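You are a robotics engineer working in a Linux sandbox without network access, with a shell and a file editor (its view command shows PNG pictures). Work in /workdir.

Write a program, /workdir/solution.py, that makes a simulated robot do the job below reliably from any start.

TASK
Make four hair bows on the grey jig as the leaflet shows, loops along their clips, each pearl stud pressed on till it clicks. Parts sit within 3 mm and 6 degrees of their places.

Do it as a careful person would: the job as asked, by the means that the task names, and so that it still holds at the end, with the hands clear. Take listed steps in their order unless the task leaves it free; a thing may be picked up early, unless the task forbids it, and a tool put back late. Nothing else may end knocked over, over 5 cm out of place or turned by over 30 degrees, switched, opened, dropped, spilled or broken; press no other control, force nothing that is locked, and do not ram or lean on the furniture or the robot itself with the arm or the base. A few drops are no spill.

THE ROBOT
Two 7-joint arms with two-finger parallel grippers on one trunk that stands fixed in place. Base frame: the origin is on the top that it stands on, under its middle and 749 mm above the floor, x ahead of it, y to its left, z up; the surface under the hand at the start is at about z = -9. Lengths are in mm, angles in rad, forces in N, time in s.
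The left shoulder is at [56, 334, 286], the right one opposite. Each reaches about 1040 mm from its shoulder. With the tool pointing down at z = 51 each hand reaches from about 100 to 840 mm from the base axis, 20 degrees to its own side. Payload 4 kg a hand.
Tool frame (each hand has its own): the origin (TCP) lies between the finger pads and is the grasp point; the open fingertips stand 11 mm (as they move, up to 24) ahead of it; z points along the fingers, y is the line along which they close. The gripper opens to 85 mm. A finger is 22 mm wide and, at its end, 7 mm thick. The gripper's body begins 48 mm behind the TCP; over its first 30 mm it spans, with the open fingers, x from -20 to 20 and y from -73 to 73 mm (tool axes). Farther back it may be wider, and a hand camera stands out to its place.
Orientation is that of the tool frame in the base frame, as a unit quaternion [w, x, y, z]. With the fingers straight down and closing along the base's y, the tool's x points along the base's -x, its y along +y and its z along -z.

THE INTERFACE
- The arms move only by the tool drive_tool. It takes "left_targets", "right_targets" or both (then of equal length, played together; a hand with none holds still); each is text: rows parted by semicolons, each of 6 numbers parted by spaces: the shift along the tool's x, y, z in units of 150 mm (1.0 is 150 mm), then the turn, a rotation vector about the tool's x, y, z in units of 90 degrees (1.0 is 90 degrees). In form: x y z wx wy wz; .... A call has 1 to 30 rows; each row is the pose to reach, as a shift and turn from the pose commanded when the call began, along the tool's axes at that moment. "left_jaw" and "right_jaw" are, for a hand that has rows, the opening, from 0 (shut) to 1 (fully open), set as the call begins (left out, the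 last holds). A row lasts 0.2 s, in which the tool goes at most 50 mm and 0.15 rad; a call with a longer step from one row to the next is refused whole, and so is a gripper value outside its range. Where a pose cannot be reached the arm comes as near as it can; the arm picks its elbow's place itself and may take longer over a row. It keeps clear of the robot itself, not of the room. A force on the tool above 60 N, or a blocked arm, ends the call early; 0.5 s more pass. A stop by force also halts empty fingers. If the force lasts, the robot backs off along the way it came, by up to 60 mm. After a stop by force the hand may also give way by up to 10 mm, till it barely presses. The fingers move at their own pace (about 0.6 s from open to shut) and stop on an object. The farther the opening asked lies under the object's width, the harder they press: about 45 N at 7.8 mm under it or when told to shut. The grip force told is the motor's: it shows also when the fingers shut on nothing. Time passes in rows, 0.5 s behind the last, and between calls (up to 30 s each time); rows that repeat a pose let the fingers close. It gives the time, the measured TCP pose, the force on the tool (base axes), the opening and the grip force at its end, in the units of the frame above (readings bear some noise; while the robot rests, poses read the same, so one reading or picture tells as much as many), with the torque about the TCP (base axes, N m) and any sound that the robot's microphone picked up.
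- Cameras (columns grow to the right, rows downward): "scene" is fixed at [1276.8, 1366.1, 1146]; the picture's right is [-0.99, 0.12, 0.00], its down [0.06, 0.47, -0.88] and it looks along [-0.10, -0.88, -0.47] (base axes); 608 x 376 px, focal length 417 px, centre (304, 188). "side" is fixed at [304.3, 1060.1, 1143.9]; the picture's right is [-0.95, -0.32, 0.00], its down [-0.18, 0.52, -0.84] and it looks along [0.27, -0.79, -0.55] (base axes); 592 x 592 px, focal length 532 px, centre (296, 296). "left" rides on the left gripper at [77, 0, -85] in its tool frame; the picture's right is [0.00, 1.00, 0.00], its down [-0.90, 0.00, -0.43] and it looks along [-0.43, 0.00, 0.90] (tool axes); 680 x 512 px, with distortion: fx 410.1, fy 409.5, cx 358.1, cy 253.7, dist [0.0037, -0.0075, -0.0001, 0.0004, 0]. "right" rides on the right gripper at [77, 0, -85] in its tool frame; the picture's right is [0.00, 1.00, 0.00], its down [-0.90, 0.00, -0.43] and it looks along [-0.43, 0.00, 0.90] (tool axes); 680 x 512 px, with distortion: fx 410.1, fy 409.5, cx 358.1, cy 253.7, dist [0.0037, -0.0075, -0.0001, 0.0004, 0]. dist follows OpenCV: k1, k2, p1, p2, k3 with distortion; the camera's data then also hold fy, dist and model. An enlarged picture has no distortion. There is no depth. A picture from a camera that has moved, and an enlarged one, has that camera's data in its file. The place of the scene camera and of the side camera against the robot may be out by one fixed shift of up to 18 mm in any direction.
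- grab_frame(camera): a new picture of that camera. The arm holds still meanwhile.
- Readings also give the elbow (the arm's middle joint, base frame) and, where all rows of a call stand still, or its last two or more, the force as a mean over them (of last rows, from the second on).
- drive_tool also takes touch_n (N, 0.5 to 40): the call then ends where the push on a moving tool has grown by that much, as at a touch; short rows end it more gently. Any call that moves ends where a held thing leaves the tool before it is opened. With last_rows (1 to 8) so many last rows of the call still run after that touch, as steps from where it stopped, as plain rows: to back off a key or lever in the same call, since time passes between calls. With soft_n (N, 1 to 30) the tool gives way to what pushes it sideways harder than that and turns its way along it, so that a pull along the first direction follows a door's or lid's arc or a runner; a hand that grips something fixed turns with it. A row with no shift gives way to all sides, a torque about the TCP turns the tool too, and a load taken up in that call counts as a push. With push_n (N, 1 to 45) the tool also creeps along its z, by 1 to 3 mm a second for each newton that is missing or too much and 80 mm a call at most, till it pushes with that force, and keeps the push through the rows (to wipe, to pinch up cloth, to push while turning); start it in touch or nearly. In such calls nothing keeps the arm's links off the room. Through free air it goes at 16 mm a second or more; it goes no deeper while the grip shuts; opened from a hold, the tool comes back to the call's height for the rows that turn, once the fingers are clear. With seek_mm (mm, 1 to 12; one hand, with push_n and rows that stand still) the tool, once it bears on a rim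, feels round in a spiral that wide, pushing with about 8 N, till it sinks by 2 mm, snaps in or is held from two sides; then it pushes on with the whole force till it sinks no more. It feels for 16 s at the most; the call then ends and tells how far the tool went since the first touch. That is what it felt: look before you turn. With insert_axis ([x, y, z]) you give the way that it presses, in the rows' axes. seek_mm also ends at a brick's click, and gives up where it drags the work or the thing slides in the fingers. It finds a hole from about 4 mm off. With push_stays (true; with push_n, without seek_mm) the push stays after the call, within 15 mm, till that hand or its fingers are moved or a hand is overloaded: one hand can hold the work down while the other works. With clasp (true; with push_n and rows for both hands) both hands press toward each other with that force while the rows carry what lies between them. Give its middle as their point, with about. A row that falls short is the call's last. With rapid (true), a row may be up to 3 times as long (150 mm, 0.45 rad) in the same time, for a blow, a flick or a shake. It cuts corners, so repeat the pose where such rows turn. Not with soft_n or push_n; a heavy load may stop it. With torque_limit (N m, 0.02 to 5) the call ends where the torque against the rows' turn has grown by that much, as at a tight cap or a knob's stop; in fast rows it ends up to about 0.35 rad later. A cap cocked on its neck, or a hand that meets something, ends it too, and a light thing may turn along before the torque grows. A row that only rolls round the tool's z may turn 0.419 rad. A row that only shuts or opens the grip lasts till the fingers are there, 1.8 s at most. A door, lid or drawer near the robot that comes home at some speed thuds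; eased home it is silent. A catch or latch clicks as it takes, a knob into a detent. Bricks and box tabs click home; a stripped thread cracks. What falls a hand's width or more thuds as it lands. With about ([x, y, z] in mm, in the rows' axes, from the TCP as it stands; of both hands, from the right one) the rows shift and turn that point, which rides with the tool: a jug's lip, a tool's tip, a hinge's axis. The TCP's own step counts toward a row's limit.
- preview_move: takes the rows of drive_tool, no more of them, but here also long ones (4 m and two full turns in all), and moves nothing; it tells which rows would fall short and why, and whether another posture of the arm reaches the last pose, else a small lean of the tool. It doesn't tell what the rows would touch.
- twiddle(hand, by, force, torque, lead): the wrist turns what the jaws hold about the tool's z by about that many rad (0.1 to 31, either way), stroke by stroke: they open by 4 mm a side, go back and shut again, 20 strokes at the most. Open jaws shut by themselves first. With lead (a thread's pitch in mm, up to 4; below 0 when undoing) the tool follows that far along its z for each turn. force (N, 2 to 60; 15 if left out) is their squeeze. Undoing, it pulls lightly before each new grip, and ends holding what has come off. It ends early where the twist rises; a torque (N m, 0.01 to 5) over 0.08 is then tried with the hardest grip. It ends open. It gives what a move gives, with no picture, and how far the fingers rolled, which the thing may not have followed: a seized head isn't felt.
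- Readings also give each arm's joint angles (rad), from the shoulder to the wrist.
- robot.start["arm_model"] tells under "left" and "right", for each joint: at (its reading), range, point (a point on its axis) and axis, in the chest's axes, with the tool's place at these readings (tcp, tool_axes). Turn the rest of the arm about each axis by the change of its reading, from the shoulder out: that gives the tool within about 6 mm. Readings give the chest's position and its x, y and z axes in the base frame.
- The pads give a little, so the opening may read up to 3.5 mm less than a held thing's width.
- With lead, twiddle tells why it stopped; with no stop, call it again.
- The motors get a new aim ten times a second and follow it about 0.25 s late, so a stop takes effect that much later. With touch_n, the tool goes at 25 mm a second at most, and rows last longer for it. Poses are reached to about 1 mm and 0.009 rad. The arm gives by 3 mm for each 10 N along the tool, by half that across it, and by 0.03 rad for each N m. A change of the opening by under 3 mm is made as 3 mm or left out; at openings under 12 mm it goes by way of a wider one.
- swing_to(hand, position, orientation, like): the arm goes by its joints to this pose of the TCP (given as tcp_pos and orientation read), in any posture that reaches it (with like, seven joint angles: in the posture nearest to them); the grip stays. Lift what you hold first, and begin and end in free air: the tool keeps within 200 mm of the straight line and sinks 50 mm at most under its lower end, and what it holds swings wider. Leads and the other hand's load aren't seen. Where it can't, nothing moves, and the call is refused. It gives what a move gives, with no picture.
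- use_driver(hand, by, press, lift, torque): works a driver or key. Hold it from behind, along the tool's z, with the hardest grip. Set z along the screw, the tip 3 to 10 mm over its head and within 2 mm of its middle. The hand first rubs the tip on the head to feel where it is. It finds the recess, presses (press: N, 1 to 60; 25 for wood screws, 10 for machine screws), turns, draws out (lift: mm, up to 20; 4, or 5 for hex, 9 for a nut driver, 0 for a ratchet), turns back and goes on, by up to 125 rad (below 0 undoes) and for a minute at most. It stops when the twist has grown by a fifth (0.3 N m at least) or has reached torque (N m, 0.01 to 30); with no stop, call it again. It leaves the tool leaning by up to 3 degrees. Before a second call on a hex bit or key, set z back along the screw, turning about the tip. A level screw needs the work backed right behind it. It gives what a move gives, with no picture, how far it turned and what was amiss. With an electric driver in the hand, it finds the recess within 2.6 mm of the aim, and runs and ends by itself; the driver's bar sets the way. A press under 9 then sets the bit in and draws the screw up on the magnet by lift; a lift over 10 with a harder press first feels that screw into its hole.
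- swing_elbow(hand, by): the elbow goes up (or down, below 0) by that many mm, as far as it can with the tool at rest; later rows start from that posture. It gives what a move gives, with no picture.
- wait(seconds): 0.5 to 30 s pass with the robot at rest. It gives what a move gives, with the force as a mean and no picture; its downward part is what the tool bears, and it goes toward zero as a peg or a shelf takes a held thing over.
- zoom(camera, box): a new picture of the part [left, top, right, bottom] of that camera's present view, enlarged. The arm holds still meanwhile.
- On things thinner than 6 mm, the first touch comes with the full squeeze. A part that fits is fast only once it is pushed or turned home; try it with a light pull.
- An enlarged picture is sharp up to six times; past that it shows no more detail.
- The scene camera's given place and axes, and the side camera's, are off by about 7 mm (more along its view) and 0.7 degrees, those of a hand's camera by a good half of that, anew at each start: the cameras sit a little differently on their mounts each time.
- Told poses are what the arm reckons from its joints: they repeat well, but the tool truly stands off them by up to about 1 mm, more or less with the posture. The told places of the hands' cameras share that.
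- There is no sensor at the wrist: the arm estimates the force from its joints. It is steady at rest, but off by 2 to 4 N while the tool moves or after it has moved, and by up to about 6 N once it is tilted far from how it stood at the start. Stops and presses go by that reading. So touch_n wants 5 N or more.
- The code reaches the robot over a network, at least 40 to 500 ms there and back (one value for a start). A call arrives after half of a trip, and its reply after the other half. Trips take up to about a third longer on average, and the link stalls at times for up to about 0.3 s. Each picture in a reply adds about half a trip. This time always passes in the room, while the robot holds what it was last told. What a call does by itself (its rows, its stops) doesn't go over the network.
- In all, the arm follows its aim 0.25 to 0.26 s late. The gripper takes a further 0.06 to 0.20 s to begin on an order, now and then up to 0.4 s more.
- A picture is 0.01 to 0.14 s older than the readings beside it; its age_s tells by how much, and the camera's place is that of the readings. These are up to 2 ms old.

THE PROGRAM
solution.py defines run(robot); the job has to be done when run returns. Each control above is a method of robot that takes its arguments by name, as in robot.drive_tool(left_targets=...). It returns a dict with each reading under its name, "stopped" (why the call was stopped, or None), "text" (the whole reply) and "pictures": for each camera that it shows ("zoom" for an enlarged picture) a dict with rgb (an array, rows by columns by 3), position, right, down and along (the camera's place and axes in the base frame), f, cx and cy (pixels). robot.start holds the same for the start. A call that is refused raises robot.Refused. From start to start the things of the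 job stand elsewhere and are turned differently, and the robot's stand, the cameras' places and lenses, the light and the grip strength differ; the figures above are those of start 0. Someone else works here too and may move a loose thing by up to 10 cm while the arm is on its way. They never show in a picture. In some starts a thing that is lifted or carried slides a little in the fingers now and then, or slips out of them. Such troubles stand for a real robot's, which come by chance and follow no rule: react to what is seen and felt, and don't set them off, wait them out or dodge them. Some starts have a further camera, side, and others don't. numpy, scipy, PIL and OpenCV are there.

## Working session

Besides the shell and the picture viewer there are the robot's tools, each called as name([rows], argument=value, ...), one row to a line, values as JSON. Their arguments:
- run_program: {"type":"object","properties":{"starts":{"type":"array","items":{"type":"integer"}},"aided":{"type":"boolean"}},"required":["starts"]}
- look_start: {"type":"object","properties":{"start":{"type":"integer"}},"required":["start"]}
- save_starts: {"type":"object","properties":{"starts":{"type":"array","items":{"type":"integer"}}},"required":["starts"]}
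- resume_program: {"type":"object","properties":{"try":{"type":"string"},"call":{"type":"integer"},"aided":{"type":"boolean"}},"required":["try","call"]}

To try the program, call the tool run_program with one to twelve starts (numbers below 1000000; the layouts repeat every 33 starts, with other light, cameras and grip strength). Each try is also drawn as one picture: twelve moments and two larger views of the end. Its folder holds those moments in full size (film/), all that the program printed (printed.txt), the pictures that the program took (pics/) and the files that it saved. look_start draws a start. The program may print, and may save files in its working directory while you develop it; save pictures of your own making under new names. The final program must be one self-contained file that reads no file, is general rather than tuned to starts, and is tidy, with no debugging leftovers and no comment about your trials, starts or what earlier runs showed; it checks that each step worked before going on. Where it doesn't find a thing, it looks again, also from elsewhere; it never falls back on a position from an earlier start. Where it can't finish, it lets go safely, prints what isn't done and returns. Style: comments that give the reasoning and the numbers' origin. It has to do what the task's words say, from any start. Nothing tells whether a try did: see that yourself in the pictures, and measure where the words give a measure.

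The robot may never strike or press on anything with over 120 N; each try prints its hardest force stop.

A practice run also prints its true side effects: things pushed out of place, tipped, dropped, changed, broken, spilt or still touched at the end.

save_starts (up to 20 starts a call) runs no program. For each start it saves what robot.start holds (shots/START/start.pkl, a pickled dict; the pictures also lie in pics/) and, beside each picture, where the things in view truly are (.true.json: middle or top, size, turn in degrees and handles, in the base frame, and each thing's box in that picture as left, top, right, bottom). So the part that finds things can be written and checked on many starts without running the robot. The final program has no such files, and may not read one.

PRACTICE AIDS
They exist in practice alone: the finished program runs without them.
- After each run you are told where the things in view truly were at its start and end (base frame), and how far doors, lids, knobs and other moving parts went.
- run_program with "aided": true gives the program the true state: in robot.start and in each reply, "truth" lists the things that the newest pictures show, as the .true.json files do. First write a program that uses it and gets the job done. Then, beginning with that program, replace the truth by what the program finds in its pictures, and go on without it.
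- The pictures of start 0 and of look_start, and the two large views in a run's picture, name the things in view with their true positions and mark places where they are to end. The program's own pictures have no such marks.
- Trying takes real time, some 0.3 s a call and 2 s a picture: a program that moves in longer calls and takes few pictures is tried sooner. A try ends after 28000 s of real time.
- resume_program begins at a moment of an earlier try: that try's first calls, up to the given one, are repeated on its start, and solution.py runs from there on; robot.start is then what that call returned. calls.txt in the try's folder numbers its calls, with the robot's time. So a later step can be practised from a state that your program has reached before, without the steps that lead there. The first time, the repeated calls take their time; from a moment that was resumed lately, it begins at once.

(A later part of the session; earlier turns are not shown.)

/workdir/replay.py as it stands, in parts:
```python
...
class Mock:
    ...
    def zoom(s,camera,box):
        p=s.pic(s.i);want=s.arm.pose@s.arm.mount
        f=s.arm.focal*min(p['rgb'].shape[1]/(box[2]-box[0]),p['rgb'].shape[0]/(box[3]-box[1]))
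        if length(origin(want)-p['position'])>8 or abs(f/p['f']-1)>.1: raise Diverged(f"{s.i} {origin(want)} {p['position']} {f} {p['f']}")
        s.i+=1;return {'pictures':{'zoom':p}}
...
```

run_program(starts=[3343,3313,3314,3315,3316,3317,3318,3319,3320,3321,3322,3323], aided=false)

```text
start 3343: the program ran to its end; ended at 992 s after 908 calls; force stops 0; side effects: none; picture: runs/040_start3343/film.png
truly, at the start (base frame, mm): bow jig middle [437.0, -74.0, 8.0], turned 140.0 degrees; bow clip middle [519.0, -409.0, 18.0], turned 36.0 degrees; large ribbon loop middle [674.0, -183.0, 11.0], turned 134.0 degrees; small ribbon loop middle [262.0, 58.0, 10.0], turned 145.0 degrees; bow clip middle [694.0, -283.0, 26.0], turned -108.0 degrees; large ribbon loop middle [714.0, -141.0, 11.0], turned 136.0 degrees; small ribbon loop middle [224.0, 14.0, 10.0], turned 142.0 degrees; bow clip middle [785.0, -268.0, 26.0], turned 160.0 degrees; large ribbon loop middle [645.0, -417.0, 3.0], turned 167.0 degrees; small ribbon loop middle [337.0, 147.0, 10.0], turned 139.0 degrees; bow clip middle [799.0, -221.0, 26.0], turned 134.0 degrees; large ribbon loop middle [597.0, -231.0, 11.0], turned 48.0 degrees; small ribbon loop middle [300.0, 102.0, 10.0], turned 136.0 degrees; pearl stud middle [283.0, 287.0, 5.0], turned -35.0 degrees; pearl stud middle [333.0, 230.0, 5.0], turned 39.0 degrees; pearl stud middle [300.0, 187.0, 13.0], turned -32.0 degrees
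truly, at the end (base frame, mm): bow jig middle [437.0, -74.0, 8.0], turned 140.0 degrees; bow clip middle [369.0, -65.0, 34.0], turned 140.0 degrees; large ribbon loop middle [506.0, -82.0, 31.0], turned 140.0 degrees; small ribbon loop middle [506.0, -83.0, 41.0], turned -41.0 degrees; bow clip middle [418.0, -7.0, 34.0], turned -40.0 degrees; large ribbon loop middle [418.0, -7.0, 31.0], turned 140.0 degrees; small ribbon loop middle [418.0, -8.0, 41.0], turned -40.0 degrees; bow clip middle [458.0, -141.0, 34.0], turned 139.0 degrees; large ribbon loop middle [457.0, -141.0, 31.0], turned 140.0 degrees; small ribbon loop middle [458.0, -141.0, 41.0], turned -40.0 degrees; bow clip middle [506.0, -82.0, 34.0], turned 140.0 degrees; large ribbon loop middle [368.0, -65.0, 31.0], turned -41.0 degrees; small ribbon loop middle [369.0, -65.0, 41.0], turned -40.0 degrees; pearl stud middle [458.0, -141.0, 54.0], turned -75.0 degrees; pearl stud middle [506.0, -82.0, 54.0], turned 0.0 degrees; pearl stud middle [418.0, -7.0, 54.0], turned -42.0 degrees
The small loop for bow 3: it isn't under the fingers
All four bows are made.

start 3313: the program ran to its end; ended at 933 s after 882 calls; force stops 0; side effects: none; picture: runs/040_start3313/film.png
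truly, at the start (base frame, mm): bow jig middle [453.0, -79.0, 1.0], turned 132.0 degrees; bow clip middle [639.0, -356.0, 19.0], turned 127.0 degrees; large ribbon loop middle [680.0, -210.0, 4.0], turned 121.0 degrees; small ribbon loop middle [284.0, 83.0, 3.0], turned 134.0 degrees; bow clip middle [694.0, -317.0, 19.0], turned -50.0 degrees; large ribbon loop middle [728.0, -178.0, 4.0], turned 123.0 degrees; small ribbon loop middle [238.0, 47.0, 3.0], turned 131.0 degrees; bow clip middle [766.0, -329.0, 19.0], turned 9.0 degrees; large ribbon loop middle [584.0, -275.0, 4.0], turned 125.0 degrees; small ribbon loop middle [374.0, 156.0, 3.0], turned 128.0 degrees; bow clip middle [794.0, -275.0, 19.0], turned 121.0 degrees; large ribbon loop middle [632.0, -243.0, 4.0], turned 127.0 degrees; small ribbon loop middle [284.0, 246.0, 3.0], turned -70.0 degrees; pearl stud middle [174.0, 89.0, 6.0], turned 9.0 degrees; pearl stud middle [266.0, 153.0, 6.0], turned 8.0 degrees; pearl stud middle [317.0, 169.0, 6.0], turned -82.0 degrees
truly, at the end (base frame, mm): bow jig middle [453.0, -79.0, 1.0], turned 132.0 degrees; bow clip middle [386.0, -61.0, 27.0], turned 132.0 degrees; large ribbon loop middle [521.0, -97.0, 24.0], turned 132.0 degrees; small ribbon loop middle [520.0, -97.0, 34.0], turned -47.0 degrees; bow clip middle [443.0, -10.0, 27.0], turned -48.0 degrees; large ribbon loop middle [443.0, -10.0, 24.0], turned 132.0 degrees; small ribbon loop middle [442.0, -10.0, 34.0], turned -48.0 degrees; bow clip middle [464.0, -147.0, 27.0], turned -48.0 degrees; large ribbon loop middle [465.0, -147.0, 24.0], turned 132.0 degrees; small ribbon loop middle [464.0, -147.0, 34.0], turned -47.0 degrees; bow clip middle [521.0, -96.0, 27.0], turned 132.0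 degrees; large ribbon loop middle [386.0, -61.0, 24.0], turned 131.0 degrees; small ribbon loop middle [386.0, -61.0, 34.0], turned 133.0 degrees; pearl stud middle [464.0, -147.0, 47.0], turned -39.0 degrees; pearl stud middle [521.0, -96.0, 47.0], turned -40.0 degrees; pearl stud middle [386.0, -61.0, 47.0], turned -100.0 degrees
All four bows are made.

start 3314: the program ran to its end; ended at 1065 s after 842 calls; force stops 0; side effects: none; picture: runs/040_start3314/film.png
truly, at the start (base frame, mm): bow jig middle [440.0, -14.0, 2.0], turned -146.0 degrees; bow clip middle [583.0, -452.0, 12.0], turned 1.0 degrees; large ribbon loop middle [664.0, -167.0, 5.0], turned 138.0 degrees; small ribbon loop middle [275.0, 116.0, 5.0], turned 141.0 degrees; bow clip middle [699.0, -290.0, 20.0], turned -68.0 degrees; large ribbon loop middle [700.0, -122.0, 5.0], turned 140.0 degrees; small ribbon loop middle [234.0, 74.0, 5.0], turned 138.0 degrees; bow clip middle [745.0, -246.0, 20.0], turned -98.0 degrees; large ribbon loop middle [541.0, -365.0, -3.0], turned 109.0 degrees; small ribbon loop middle [153.0, 158.0, 5.0], turned 46.0 degrees; bow clip middle [802.0, -283.0, 12.0], turned 51.0 degrees; large ribbon loop middle [627.0, -212.0, 5.0], turned 144.0 degrees; small ribbon loop middle [251.0, 263.0, 5.0], turned 10.0 degrees; pearl stud middle [414.0, 227.0, -1.0], turned 146.0 degrees; pearl stud middle [409.0, 182.0, 7.0], turned 1.0 degrees; pearl stud middle [337.0, 233.0, 7.0], turned -178.0 degrees
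truly, at the end (base frame, mm): bow jig middle [440.0, -14.0, 2.0], turned -146.0 degrees; bow clip middle [414.0, -78.0, 28.0], turned 34.0 degrees; large ribbon loop middle [468.0, 50.0, 25.0], turned -145.0 degrees; small ribbon loop middle [468.0, 51.0, 36.0], turned 35.0 degrees; bow clip middle [510.0, -13.0, 28.0], turned 34.0 degrees; large ribbon loop middle [372.0, -14.0, 25.0], turned -146.0 degrees; small ribbon loop middle [372.0, -15.0, 36.0], turned 35.0 degrees; bow clip middle [468.0, 50.0, 28.0], turned -146.0 degrees; large ribbon loop middle [510.0, -12.0, 25.0], turned -145.0 degrees; small ribbon loop middle [510.0, -12.0, 36.0], turned 32.0 degrees; bow clip middle [372.0, -15.0, 28.0], turned 34.0 degrees; large ribbon loop middle [414.0, -78.0, 25.0], turned -146.0 degrees; small ribbon loop middle [414.0, -78.0, 36.0], turned 35.0 degrees; pearl stud middle [510.0, -13.0, 49.0], turned 119.0 degrees; pearl stud middle [468.0, 50.0, 49.0], turned -26.0 degrees; pearl stud middle [414.0, -78.0, 49.0], turned 156.0 degrees
The large loop for bow 1: it isn't under the fingers
All four bows are made.

start 3315: the program ran to its end; ended at 975 s after 873 calls; force stops 0; side effects: none; picture: runs/040_start3315/film.png
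truly, at the start (base frame, mm): bow jig middle [498.0, 30.0, 5.0], turned 41.0 degrees; bow clip middle [614.0, -446.0, 15.0], turned 30.0 degrees; large ribbon loop middle [689.0, -127.0, 8.0], turned 148.0 degrees; small ribbon loop middle [233.0, 168.0, 7.0], turned 29.0 degrees; bow clip middle [763.0, -234.0, 23.0], turned 152.0 degrees; large ribbon loop middle [717.0, -76.0, 8.0], turned 150.0 degrees; small ribbon loop middle [263.0, 77.0, 7.0], turned 142.0 degrees; bow clip middle [791.0, -183.0, 23.0], turned 150.0 degrees; large ribbon loop middle [639.0, -356.0, 0.0], turned 176.0 degrees; small ribbon loop middle [317.0, 104.0, 7.0], turned -140.0 degrees; bow clip middle [786.0, -116.0, 23.0], turned 97.0 degrees; large ribbon loop middle [661.0, -177.0, 8.0], turned 154.0 degrees; small ribbon loop middle [358.0, 209.0, 7.0], turned -131.0 degrees; pearl stud middle [331.0, 235.0, 10.0], turned 59.0 degrees; pearl stud middle [449.0, 224.0, 2.0], turned 60.0 degrees; pearl stud middle [235.0, 37.0, 2.0], turned -102.0 degrees
truly, at the end (base frame, mm): bow jig middle [499.0, 30.0, 5.0], turned 41.0 degrees; bow clip middle [430.0, 20.0, 31.0], turned 41.0 degrees; large ribbon loop middle [480.0, -36.0, 28.0], turned -139.0 degrees; small ribbon loop middle [480.0, -36.0, 38.0], turned 41.0 degrees; bow clip middle [480.0, -36.0, 31.0], turned -139.0 degrees; large ribbon loop middle [567.0, 40.0, 28.0], turned -139.0 degrees; small ribbon loop middle [567.0, 40.0, 38.0], turned 41.0 degrees; bow clip middle [567.0, 40.0, 31.0], turned -139.0 degrees; large ribbon loop middle [430.0, 20.0, 28.0], turned -138.0 degrees; small ribbon loop middle [430.0, 20.0, 38.0], turned -139.0 degrees; bow clip middle [517.0, 97.0, 31.0], turned 41.0 degrees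; large ribbon loop middle [517.0, 97.0, 28.0], turned -139.0 degrees; small ribbon loop middle [517.0, 98.0, 38.0], turned -139.0 degrees; pearl stud middle [567.0, 40.0, 51.0], turned 40.0 degrees; pearl stud middle [517.0, 97.0, 51.0], turned 42.0 degrees; pearl stud middle [480.0, -36.0, 51.0], turned -120.0 degrees
All four bows are made.

start 3316: the program ran to its end; ended at 1275 s after 879 calls; force stops 0; side effects: none; picture: runs/040_start3316/film.png
truly, at the start (base frame, mm): bow jig middle [508.0, 22.0, 9.0], turned -141.0 degrees; bow clip middle [630.0, -467.0, 19.0], turned -8.0 degrees; large ribbon loop middle [728.0, -145.0, 12.0], turned 143.0 degrees; small ribbon loop middle [316.0, 117.0, 12.0], turned 143.0 degrees; bow clip middle [792.0, -259.0, 27.0], turned 147.0 degrees; large ribbon loop middle [761.0, -97.0, 12.0], turned 145.0 degrees; small ribbon loop middle [277.0, 74.0, 12.0], turned 140.0 degrees; bow clip middle [799.0, -183.0, 27.0], turned -156.0 degrees; large ribbon loop middle [663.0, -241.0, 12.0], turned 147.0 degrees; small ribbon loop middle [334.0, 238.0, 12.0], turned -33.0 degrees; bow clip middle [880.0, -187.0, 27.0], turned -136.0 degrees; large ribbon loop middle [696.0, -193.0, 12.0], turned 149.0 degrees; small ribbon loop middle [355.0, 160.0, 12.0], turned 134.0 degrees; pearl stud middle [216.0, 132.0, 14.0], turned 130.0 degrees; pearl stud middle [296.0, 277.0, 14.0], turned -86.0 degrees; pearl stud middle [278.0, 196.0, 14.0], turned 58.0 degrees
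truly, at the end (base frame, mm): bow jig middle [508.0, 22.0, 9.0], turned -141.0 degrees; bow clip middle [439.0, 16.0, 35.0], turned 39.0 degrees; large ribbon loop middle [528.0, 88.0, 32.0], turned -141.0 degrees; small ribbon loop middle [528.0, 88.0, 43.0], turned 39.0 degrees; bow clip middle [576.0, 29.0, 35.0], turned -141.0 degrees; large ribbon loop middle [439.0, 16.0, 32.0], turned -141.0 degrees; small ribbon loop middle [439.0, 16.0, 43.0], turned 39.0 degrees; bow clip middle [529.0, 88.0, 35.0], turned -141.0 degrees; large ribbon loop middle [576.0, 30.0, 32.0], turned -141.0 degrees; small ribbon loop middle [576.0, 30.0, 43.0], turned -141.0 degrees; bow clip middle [487.0, -44.0, 35.0], turned -141.0 degrees; large ribbon loop middle [487.0, -44.0, 32.0], turned -141.0 degrees; small ribbon loop middle [487.0, -44.0, 43.0], turned 39.0 degrees; pearl stud middle [487.0, -44.0, 56.0], turned 78.0 degrees; pearl stud middle [439.0, 16.0, 56.0], turned -109.0 degrees; pearl stud middle [576.0, 29.0, 56.0], turned 8.0 degrees
All four bows are made.

start 3317: the program ran to its end; ended at 1434 s after 1121 calls; force stops 0; side effects: none; picture: runs/040_start3317/film.png
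truly, at the start (base frame, mm): bow jig middle [434.0, -36.0, 3.0], turned 138.0 degrees; bow clip middle [669.0, -327.0, 21.0], turned -25.0 degrees; large ribbon loop middle [649.0, -146.0, 6.0], turned 134.0 degrees; small ribbon loop middle [245.0, 129.0, 5.0], turned 142.0 degrees; bow clip middle [706.0, -293.0, 21.0], turned -178.0 degrees; large ribbon loop middle [688.0, -104.0, 6.0], turned 136.0 degrees; small ribbon loop middle [205.0, 86.0, 5.0], turned 139.0 degrees; bow clip middle [734.0, -226.0, 21.0], turned 136.0 degrees; large ribbon loop middle [598.0, -365.0, -2.0], turned 97.0 degrees; small ribbon loop middle [315.0, 314.0, -3.0], turned 152.0 degrees; bow clip middle [801.0, -212.0, 21.0], turned 45.0 degrees; large ribbon loop middle [609.0, -189.0, 6.0], turned 140.0 degrees; small ribbon loop middle [284.0, 171.0, 5.0], turned 133.0 degrees; pearl stud middle [176.0, 141.0, 8.0], turned 84.0 degrees; pearl stud middle [296.0, 248.0, 8.0], turned -158.0 degrees; pearl stud middle [231.0, 189.0, 8.0], turned 54.0 degrees
truly, at the end (base frame, mm): bow jig middle [433.0, -36.0, 3.0], turned 138.0 degrees; bow clip middle [503.0, -46.0, 29.0], turned -42.0 degrees; large ribbon loop middle [503.0, -46.0, 26.0], turned 138.0 degrees; small ribbon loop middle [503.0, -46.0, 36.0], turned -41.0 degrees; bow clip middle [416.0, 32.0, 29.0], turned 138.0 degrees; large ribbon loop middle [415.0, 32.0, 26.0], turned 138.0 degrees; small ribbon loop middle [416.0, 32.0, 36.0], turned -41.0 degrees; bow clip middle [365.0, -25.0, 29.0], turned 138.0 degrees; large ribbon loop middle [452.0, -102.0, 26.0], turned 138.0 degrees; small ribbon loop middle [452.0, -102.0, 36.0], turned -43.0 degrees; bow clip middle [452.0, -103.0, 29.0], turned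 138.0 degrees; large ribbon loop middle [365.0, -25.0, 26.0], turned 138.0 degrees; small ribbon loop middle [365.0, -24.0, 36.0], turned -42.0 degrees; pearl stud middle [503.0, -46.0, 50.0], turned 42.0 degrees; pearl stud middle [416.0, 32.0, 50.0], turned 161.0 degrees; pearl stud middle [365.0, -25.0, 50.0], turned 12.0 degrees
The clip for bow 1: stopped in row 4 (right hand): the held thing left the tool; the commanded pose is now the measured one
The clip for bow 3: stopped in row 4 (right hand): the held thing left the tool; the commanded pose is now the measured one
All four bows are made.

start 3318: the program ran to its end; ended at 1276 s after 992 calls; force stops 0; side effects: none; picture: runs/040_start3318/film.png
truly, at the start (base frame, mm): bow jig middle [477.0, -59.0, 5.0], turned 136.0 degrees; bow clip middle [595.0, -401.0, 15.0], turned -27.0 degrees; large ribbon loop middle [719.0, -168.0, 8.0], turned 129.0 degrees; small ribbon loop middle [235.0, 152.0, 7.0], turned -128.0 degrees; bow clip middle [820.0, -190.0, 23.0], turned -137.0 degrees; large ribbon loop middle [762.0, -129.0, 8.0], turned 131.0 degrees; small ribbon loop middle [268.0, 54.0, 7.0], turned 141.0 degrees; bow clip middle [798.0, -285.0, 23.0], turned -19.0 degrees; large ribbon loop middle [708.0, -327.0, 8.0], turned 143.0 degrees; small ribbon loop middle [407.0, 154.0, 7.0], turned 166.0 degrees; bow clip middle [867.0, -220.0, 23.0], turned 120.0 degrees; large ribbon loop middle [676.0, -207.0, 8.0], turned 135.0 degrees; small ribbon loop middle [345.0, 141.0, 7.0], turned 135.0 degrees; pearl stud middle [387.0, 285.0, 2.0], turned -127.0 degrees; pearl stud middle [310.0, 264.0, 10.0], turned -99.0 degrees; pearl stud middle [367.0, 206.0, 10.0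], turned -58.0 degrees
truly, at the end (base frame, mm): bow jig middle [477.0, -59.0, 5.0], turned 136.0 degrees; bow clip middle [409.0, -45.0, 31.0], turned -44.0 degrees; large ribbon loop middle [546.0, -72.0, 28.0], turned 136.0 degrees; small ribbon loop middle [546.0, -72.0, 38.0], turned 136.0 degrees; bow clip middle [462.0, 9.0, 31.0], turned -44.0 degrees; large ribbon loop middle [462.0, 9.0, 28.0], turned 136.0 degrees; small ribbon loop middle [463.0, 9.0, 38.0], turned -44.0 degrees; bow clip middle [546.0, -72.0, 31.0], turned -44.0 degrees; large ribbon loop middle [492.0, -126.0, 28.0], turned 137.0 degrees; small ribbon loop middle [492.0, -126.0, 38.0], turned 137.0 degrees; bow clip middle [492.0, -126.0, 31.0], turned -44.0 degrees; large ribbon loop middle [410.0, -45.0, 28.0], turned 135.0 degrees; small ribbon loop middle [410.0, -45.0, 38.0], turned -45.0 degrees; pearl stud middle [546.0, -72.0, 51.0], turned -171.0 degrees; pearl stud middle [492.0, -126.0, 51.0], turned -144.0 degrees; pearl stud middle [462.0, 9.0, 51.0], turned -72.0 degrees
All four bows are made.

start 3319: the program ran to its end; ended at 1098 s after 973 calls; force stops 0; side effects: none; picture: runs/040_start3319/film.png
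truly, at the start (base frame, mm): bow jig middle [419.0, 72.0, 4.0], turned -144.0 degrees; bow clip middle [464.0, -297.0, 1.0], turned -62.0 degrees; large ribbon loop middle [567.0, -106.0, 7.0], turned 130.0 degrees; small ribbon loop middle [261.0, 178.0, 7.0], turned 136.0 degrees; bow clip middle [606.0, -231.0, 22.0], turned 134.0 degrees; large ribbon loop middle [609.0, -66.0, 7.0], turned 132.0 degrees; small ribbon loop middle [217.0, 140.0, 7.0], turned 133.0 degrees; bow clip middle [661.0, -198.0, 22.0], turned 48.0 degrees; large ribbon loop middle [483.0, -186.0, 7.0], turned 134.0 degrees; small ribbon loop middle [362.0, 242.0, 7.0], turned -45.0 degrees; bow clip middle [690.0, -151.0, 22.0], turned 130.0 degrees; large ribbon loop middle [525.0, -146.0, 7.0], turned 136.0 degrees; small ribbon loop middle [305.0, 216.0, 7.0], turned 127.0 degrees; pearl stud middle [146.0, 191.0, 9.0], turned 23.0 degrees; pearl stud middle [138.0, 235.0, 9.0], turned -151.0 degrees; pearl stud middle [243.0, 267.0, 9.0], turned -103.0 degrees
truly, at the end (base frame, mm): bow jig middle [419.0, 72.0, 4.0], turned -144.0 degrees; bow clip middle [350.0, 69.0, 30.0], turned 36.0 degrees; large ribbon loop middle [444.0, 138.0, 27.0], turned -144.0 degrees; small ribbon loop middle [444.0, 138.0, 38.0], turned 36.0 degrees; bow clip middle [395.0, 7.0, 30.0], turned -144.0 degrees; large ribbon loop middle [351.0, 69.0, 27.0], turned -143.0 degrees; small ribbon loop middle [351.0, 69.0, 38.0], turned 37.0 degrees; bow clip middle [488.0, 76.0, 30.0], turned 36.0 degrees; large ribbon loop middle [489.0, 76.0, 27.0], turned -143.0 degrees; small ribbon loop middle [488.0, 76.0, 38.0], turned -145.0 degrees; bow clip middle [443.0, 138.0, 30.0], turned -144.0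 degrees; large ribbon loop middle [396.0, 8.0, 27.0], turned -144.0 degrees; small ribbon loop middle [396.0, 8.0, 38.0], turned 36.0 degrees; pearl stud middle [395.0, 7.0, 51.0], turned 29.0 degrees; pearl stud middle [350.0, 69.0, 51.0], turned -55.0 degrees; pearl stud middle [488.0, 76.0, 51.0], turned -126.0 degrees
The clip for bow 4: it isn't under the fingers
All four bows are made.

start 3320: the program ran to its end; ended at 930 s after 895 calls; force stops 0; side effects: none; picture: runs/040_start3320/film.png
truly, at the start (base frame, mm): bow jig middle [425.0, -54.0, 6.0], turned 128.0 degrees; bow clip middle [599.0, -391.0, 24.0], turned -68.0 degrees; large ribbon loop middle [623.0, -207.0, 9.0], turned 123.0 degrees; small ribbon loop middle [421.0, 248.0, 0.0], turned -105.0 degrees; bow clip middle [645.0, -336.0, 24.0], turned 127.0 degrees; large ribbon loop middle [670.0, -173.0, 9.0], turned 125.0 degrees; small ribbon loop middle [231.0, 99.0, 8.0], turned 130.0 degrees; bow clip middle [692.0, -301.0, 24.0], turned 125.0 degrees; large ribbon loop middle [530.0, -275.0, 9.0], turned 127.0 degrees; small ribbon loop middle [339.0, 229.0, 8.0], turned 102.0 degrees; bow clip middle [739.0, -267.0, 24.0], turned 123.0 degrees; large ribbon loop middle [576.0, -241.0, 9.0], turned 129.0 degrees; small ribbon loop middle [299.0, 166.0, 8.0], turned -168.0 degrees; pearl stud middle [295.0, 263.0, 11.0], turned -128.0 degrees; pearl stud middle [250.0, 207.0, 11.0], turned -92.0 degrees; pearl stud middle [205.0, 235.0, 11.0], turned 26.0 degrees
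truly, at the end (base frame, mm): bow jig middle [425.0, -54.0, 6.0], turned 128.0 degrees; bow clip middle [430.0, -123.0, 32.0], turned -52.0 degrees; large ribbon loop middle [490.0, -76.0, 29.0], turned 128.0 degrees; small ribbon loop middle [490.0, -76.0, 39.0], turned 128.0 degrees; bow clip middle [359.0, -32.0, 32.0], turned 128.0 degrees; large ribbon loop middle [419.0, 14.0, 29.0], turned -52.0 degrees; small ribbon loop middle [418.0, 15.0, 39.0], turned 129.0 degrees; bow clip middle [418.0, 15.0, 32.0], turned 128.0 degrees; large ribbon loop middle [430.0, -123.0, 29.0], turned 128.0 degrees; small ribbon loop middle [430.0, -123.0, 39.0], turned -52.0 degrees; bow clip middle [490.0, -76.0, 32.0], turned 128.0 degrees; large ribbon loop middle [359.0, -32.0, 29.0], turned -52.0 degrees; small ribbon loop middle [359.0, -32.0, 39.0], turned -52.0 degrees; pearl stud middle [418.0, 15.0, 53.0], turned -149.0 degrees; pearl stud middle [359.0, -32.0, 53.0], turned -113.0 degrees; pearl stud middle [490.0, -76.0, 53.0], turned -24.0 degrees
All four bows are made.

start 3321: the program ran to its end; ended at 1067 s after 952 calls; force stops 0; side effects: none; picture: runs/040_start3321/film.png
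truly, at the start (base frame, mm): bow jig middle [424.0, -25.0, 3.0], turned 129.0 degrees; bow clip middle [492.0, -389.0, 13.0], turned 161.0 degrees; large ribbon loop middle [627.0, -176.0, 6.0], turned -58.0 degrees; small ribbon loop middle [204.0, 243.0, 5.0], turned -146.0 degrees; bow clip middle [652.0, -271.0, 21.0], turned 89.0 degrees; large ribbon loop middle [660.0, -126.0, 6.0], turned 132.0 degrees; small ribbon loop middle [228.0, 125.0, 5.0], turned 131.0 degrees; bow clip middle [696.0, -251.0, 21.0], turned 132.0 degrees; large ribbon loop middle [532.0, -244.0, 6.0], turned 134.0 degrees; small ribbon loop middle [390.0, 215.0, 5.0], turned 122.0 degrees; bow clip middle [739.0, -212.0, 21.0], turned 130.0 degrees; large ribbon loop middle [574.0, -205.0, 6.0], turned 136.0 degrees; small ribbon loop middle [350.0, 163.0, 5.0], turned -104.0 degrees; pearl stud middle [283.0, 119.0, 8.0], turned 55.0 degrees; pearl stud middle [395.0, 294.0, 0.0], turned -111.0 degrees; pearl stud middle [438.0, 253.0, 0.0], turned 22.0 degrees
truly, at the end (base frame, mm): bow jig middle [424.0, -25.0, 3.0], turned 129.0 degrees; bow clip middle [431.0, -94.0, 29.0], turned 129.0 degrees; large ribbon loop middle [489.0, -46.0, 26.0], turned -51.0 degrees; small ribbon loop middle [490.0, -46.0, 36.0], turned 129.0 degrees; bow clip middle [358.0, -3.0, 29.0], turned 129.0 degrees; large ribbon loop middle [417.0, 44.0, 26.0], turned -51.0 degrees; small ribbon loop middle [417.0, 44.0, 36.0], turned 129.0 degrees; bow clip middle [417.0, 44.0, 29.0], turned 129.0 degrees; large ribbon loop middle [431.0, -94.0, 26.0], turned 129.0 degrees; small ribbon loop middle [431.0, -93.0, 36.0], turned -51.0 degrees; bow clip middle [490.0, -46.0, 29.0], turned 129.0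 degrees; large ribbon loop middle [358.0, -3.0, 26.0], turned -51.0 degrees; small ribbon loop middle [359.0, -3.0, 36.0], turned -49.0 degrees; pearl stud middle [358.0, -3.0, 50.0], turned 35.0 degrees; pearl stud middle [490.0, -46.0, 50.0], turned -132.0 degrees; pearl stud middle [431.0, -94.0, 50.0], turned 58.0 degrees
All four bows are made.

start 3322: the program ran to its end; ended at 980 s after 924 calls; force stops 0; side effects: none; picture: runs/040_start3322/film.png
truly, at the start (base frame, mm): bow jig middle [424.0, -41.0, 4.0], turned 133.0 degrees; bow clip middle [643.0, -343.0, 22.0], turned 133.0 degrees; large ribbon loop middle [657.0, -178.0, 7.0], turned 127.0 degrees; small ribbon loop middle [284.0, 134.0, 7.0], turned 138.0 degrees; bow clip middle [772.0, -266.0, 22.0], turned -94.0 degrees; large ribbon loop middle [701.0, -141.0, 7.0], turned 129.0 degrees; small ribbon loop middle [218.0, 95.0, 7.0], turned 135.0 degrees; bow clip middle [699.0, -252.0, 22.0], turned 96.0 degrees; large ribbon loop middle [548.0, -417.0, -1.0], turned -3.0 degrees; small ribbon loop middle [392.0, 262.0, -1.0], turned -1.0 degrees; bow clip middle [572.0, -120.0, 14.0], turned -140.0 degrees; large ribbon loop middle [594.0, -240.0, 7.0], turned -72.0 degrees; small ribbon loop middle [351.0, 307.0, -1.0], turned -147.0 degrees; pearl stud middle [246.0, 116.0, 9.0], turned 50.0 degrees; pearl stud middle [227.0, 220.0, 9.0], turned 54.0 degrees; pearl stud middle [280.0, 193.0, 9.0], turned -50.0 degrees
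truly, at the end (base frame, mm): bow jig middle [424.0, -41.0, 4.0], turned 133.0 degrees; bow clip middle [492.0, -57.0, 30.0], turned 133.0 degrees; large ribbon loop middle [493.0, -57.0, 27.0], turned 134.0 degrees; small ribbon loop middle [492.0, -58.0, 38.0], turned -47.0 degrees; bow clip middle [437.0, -109.0, 30.0], turned -47.0 degrees; large ribbon loop middle [413.0, 28.0, 27.0], turned -46.0 degrees; small ribbon loop middle [412.0, 27.0, 38.0], turned 133.0 degrees; bow clip middle [412.0, 27.0, 30.0], turned 133.0 degrees; large ribbon loop middle [437.0, -109.0, 27.0], turned -48.0 degrees; small ribbon loop middle [437.0, -109.0, 38.0], turned -48.0 degrees; large ribbon loop middle [358.0, -25.0, 27.0], turned 133.0 degrees; small ribbon loop middle [358.0, -25.0, 38.0], turned -47.0 degrees; pearl stud middle [358.0, -25.0, 51.0], turned 33.0 degrees; pearl stud middle [437.0, -109.0, 51.0], turned 9.0 degrees; pearl stud middle [412.0, 27.0, 51.0], turned -66.0 degrees; pearl stud middle [492.0, -57.0, 51.0], turned -35.0 degrees
All four bows are made.

start 3323: the program ran to its end; ended at 923 s after 861 calls; force stops 0; side effects: none; picture: runs/040_start3323/film.png
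truly, at the start (base frame, mm): bow jig middle [494.0, -49.0, 8.0], turned 135.0 degrees; bow clip middle [636.0, -283.0, 26.0], turned -31.0 degrees; large ribbon loop middle [728.0, -190.0, 11.0], turned 137.0 degrees; small ribbon loop middle [325.0, 122.0, 10.0], turned 140.0 degrees; bow clip middle [729.0, -56.0, 18.0], turned 10.0 degrees; large ribbon loop middle [768.0, -317.0, 11.0], turned 61.0 degrees; small ribbon loop middle [284.0, 81.0, 10.0], turned 137.0 degrees; bow clip middle [788.0, -167.0, 26.0], turned -15.0 degrees; large ribbon loop middle [583.0, -365.0, 3.0], turned -82.0 degrees; small ribbon loop middle [388.0, 228.0, 10.0], turned 166.0 degrees; bow clip middle [855.0, -221.0, 26.0], turned 137.0 degrees; large ribbon loop middle [691.0, -235.0, 11.0], turned 143.0 degrees; small ribbon loop middle [366.0, 163.0, 10.0], turned 131.0 degrees; pearl stud middle [451.0, 249.0, 5.0], turned -28.0 degrees; pearl stud middle [277.0, 173.0, 13.0], turned -146.0 degrees; pearl stud middle [286.0, 251.0, 13.0], turned 150.0 degrees
truly, at the end (base frame, mm): bow jig middle [494.0, -49.0, 8.0], turned 135.0 degrees; bow clip middle [481.0, 19.0, 34.0], turned -45.0 degrees; large ribbon loop middle [562.0, -63.0, 31.0], turned 135.0 degrees; small ribbon loop middle [562.0, -62.0, 41.0], turned -45.0 degrees; bow clip middle [426.0, -34.0, 34.0], turned -45.0 degrees; large ribbon loop middle [481.0, 19.0, 31.0], turned -45.0 degrees; small ribbon loop middle [481.0, 19.0, 41.0], turned -45.0 degrees; bow clip middle [562.0, -62.0, 34.0], turned -45.0 degrees; large ribbon loop middle [508.0, -116.0, 31.0], turned -45.0 degrees; small ribbon loop middle [508.0, -117.0, 41.0], turned 135.0 degrees; bow clip middle [508.0, -116.0, 34.0],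 turned 135.0 degrees; large ribbon loop middle [427.0, -34.0, 31.0], turned 135.0 degrees; small ribbon loop middle [427.0, -34.0, 41.0], turned -45.0 degrees; pearl stud middle [481.0, 19.0, 54.0], turned -43.0 degrees; pearl stud middle [562.0, -62.0, 54.0], turned 169.0 degrees; pearl stud middle [426.0, -34.0, 54.0], turned 160.0 degrees
The clip for bow 1: stopped in row 10 (right hand): the held thing left the tool; the commanded pose is now the measured one
All four bows are made.
```

```bash
cd /workdir && python3 - <<'E'
import glob,cv2,numpy as np
D=sorted(glob.glob('runs/040_start*'))
T=[]
for d in D:
    F=sorted(glob.glob(d+'/pics/*zoom.png'),key=lambda f:int(f.split('/')[-1].split('_')[0]))
    im=cv2.imread(F[-1]);im=cv2.resize(im,(450,450),interpolation=cv2.INTER_AREA)
    cv2.putText(im,d.split('start')[1],(5,22),0,.7,(0,0,255),2);T.append(im)
cv2.imwrite('tmp/end040.png',np.vstack([np.hstack(T[i:i+4]) for i in range(0,12,4)]))
E
for d in runs/040_start*; do echo $d $(grep -c -i "click\|snap" $d/calls.txt); done; ls runs/040_start3317; cmp solution.py old/final_d.py && echo same
```

```text
runs/040_start3313 0
runs/040_start3314 0
runs/040_start3315 0
runs/040_start3316 0
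runs/040_start3317 0
runs/040_start3318 0
runs/040_start3319 0
runs/040_start3320 0
runs/040_start3321 0
runs/040_start3322 0
runs/040_start3323 0
runs/040_start3343 0
calls.txt
film
film.png
pics
printed.txt
solution.py
same
```

View /workdir/tmp/end040.png

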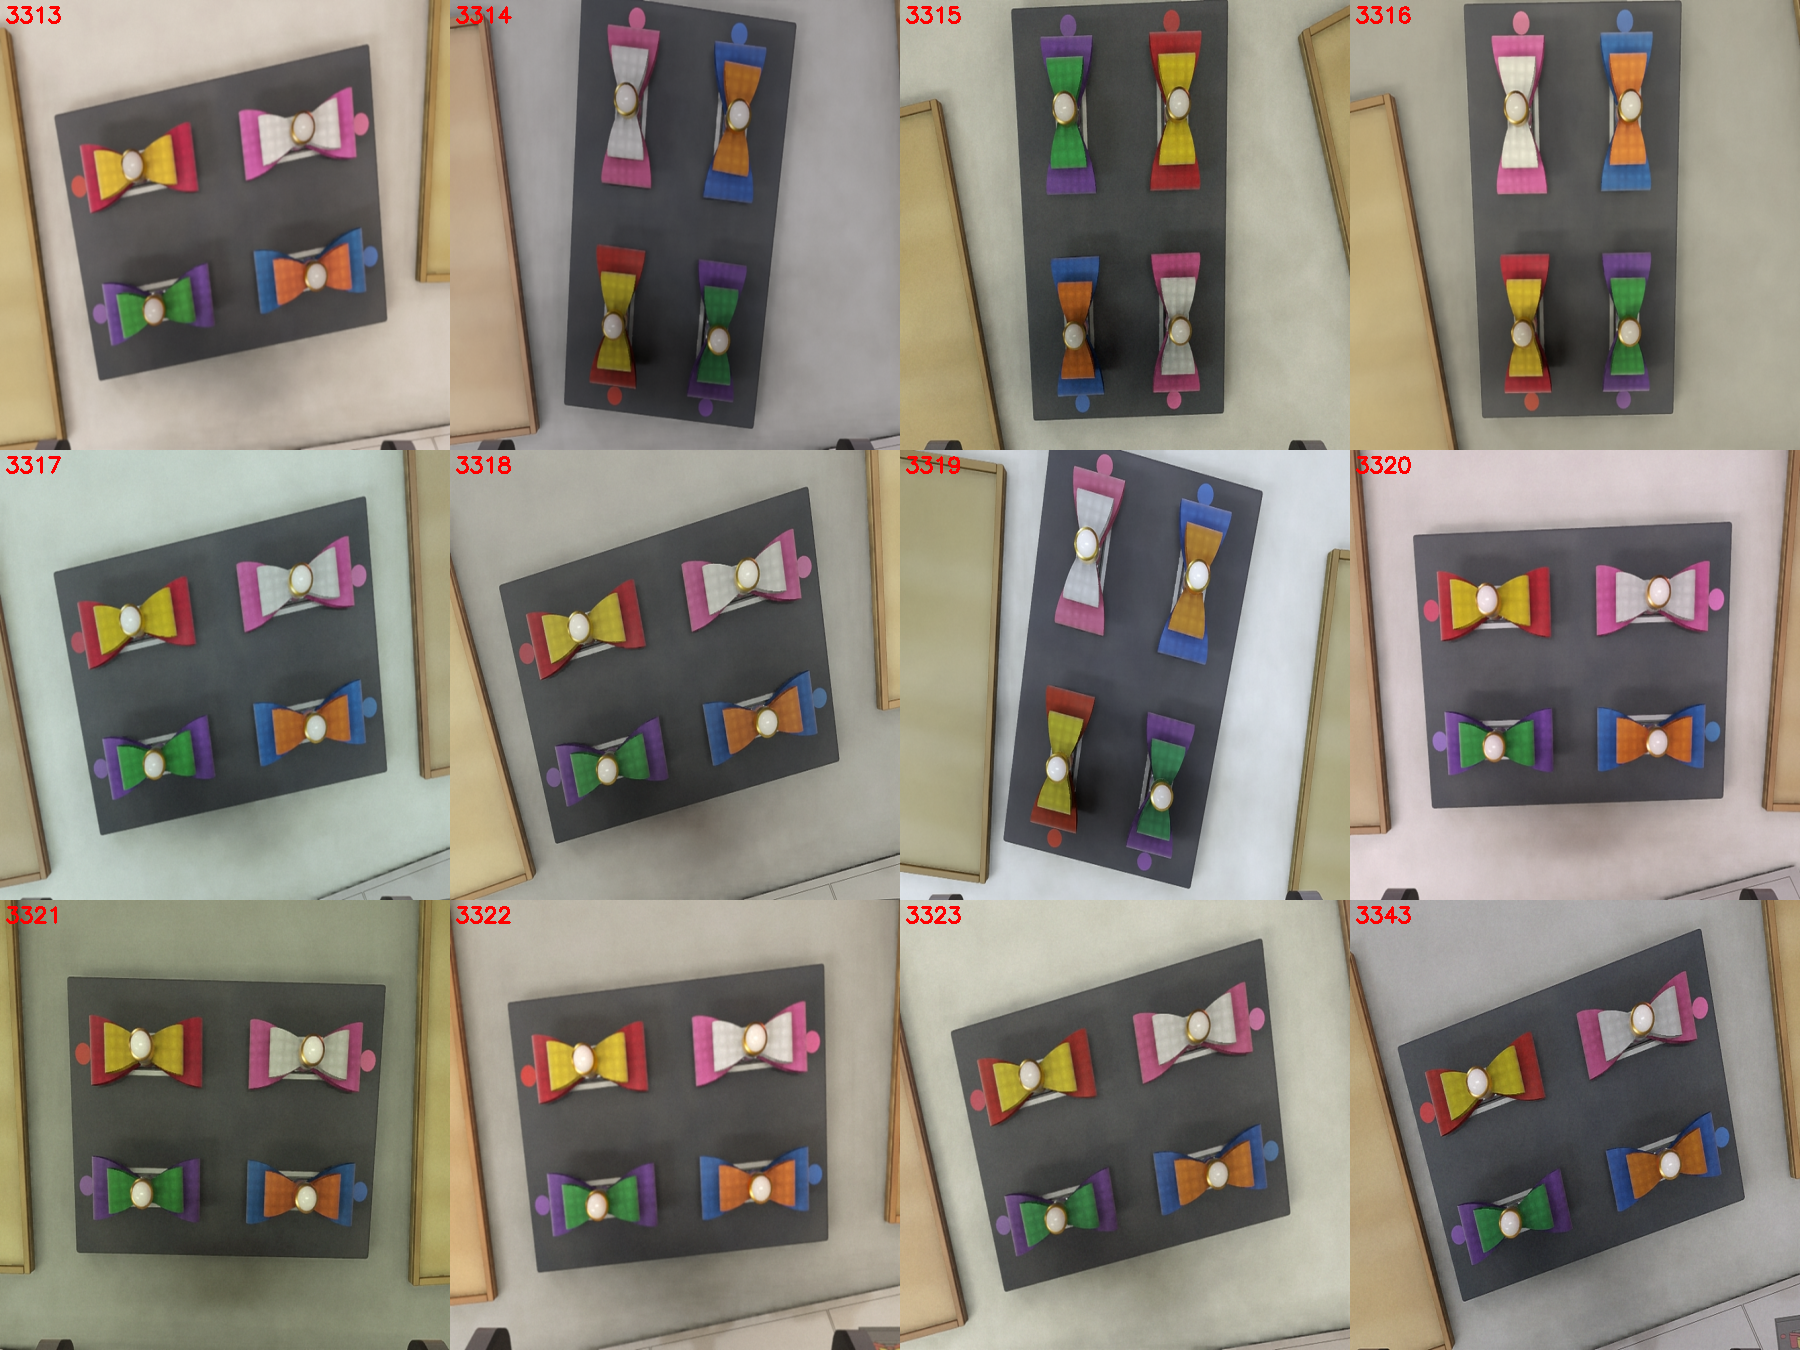

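View /workdir/runs/040_start3317/film.png

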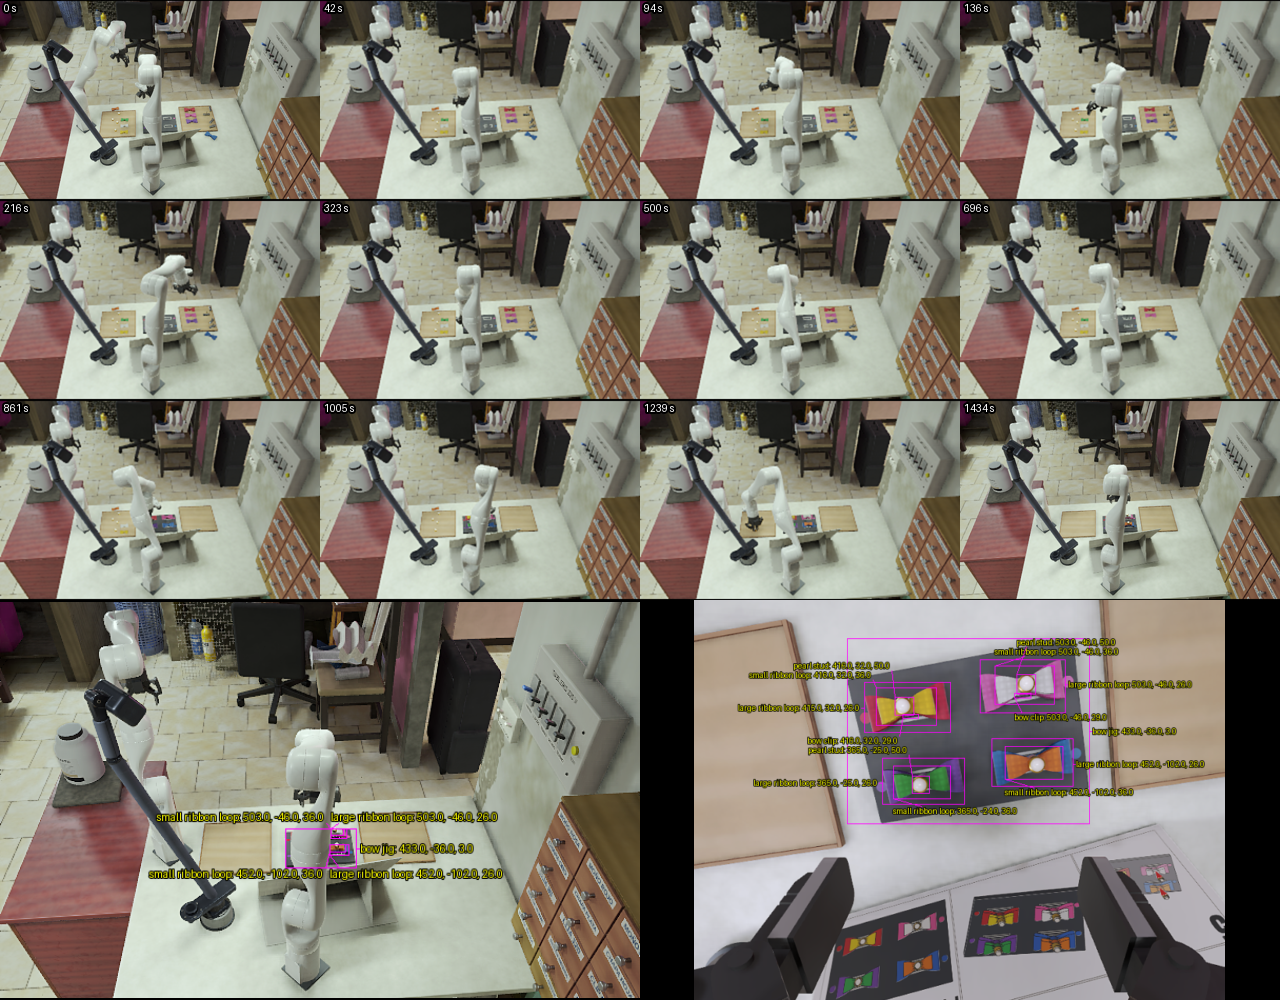

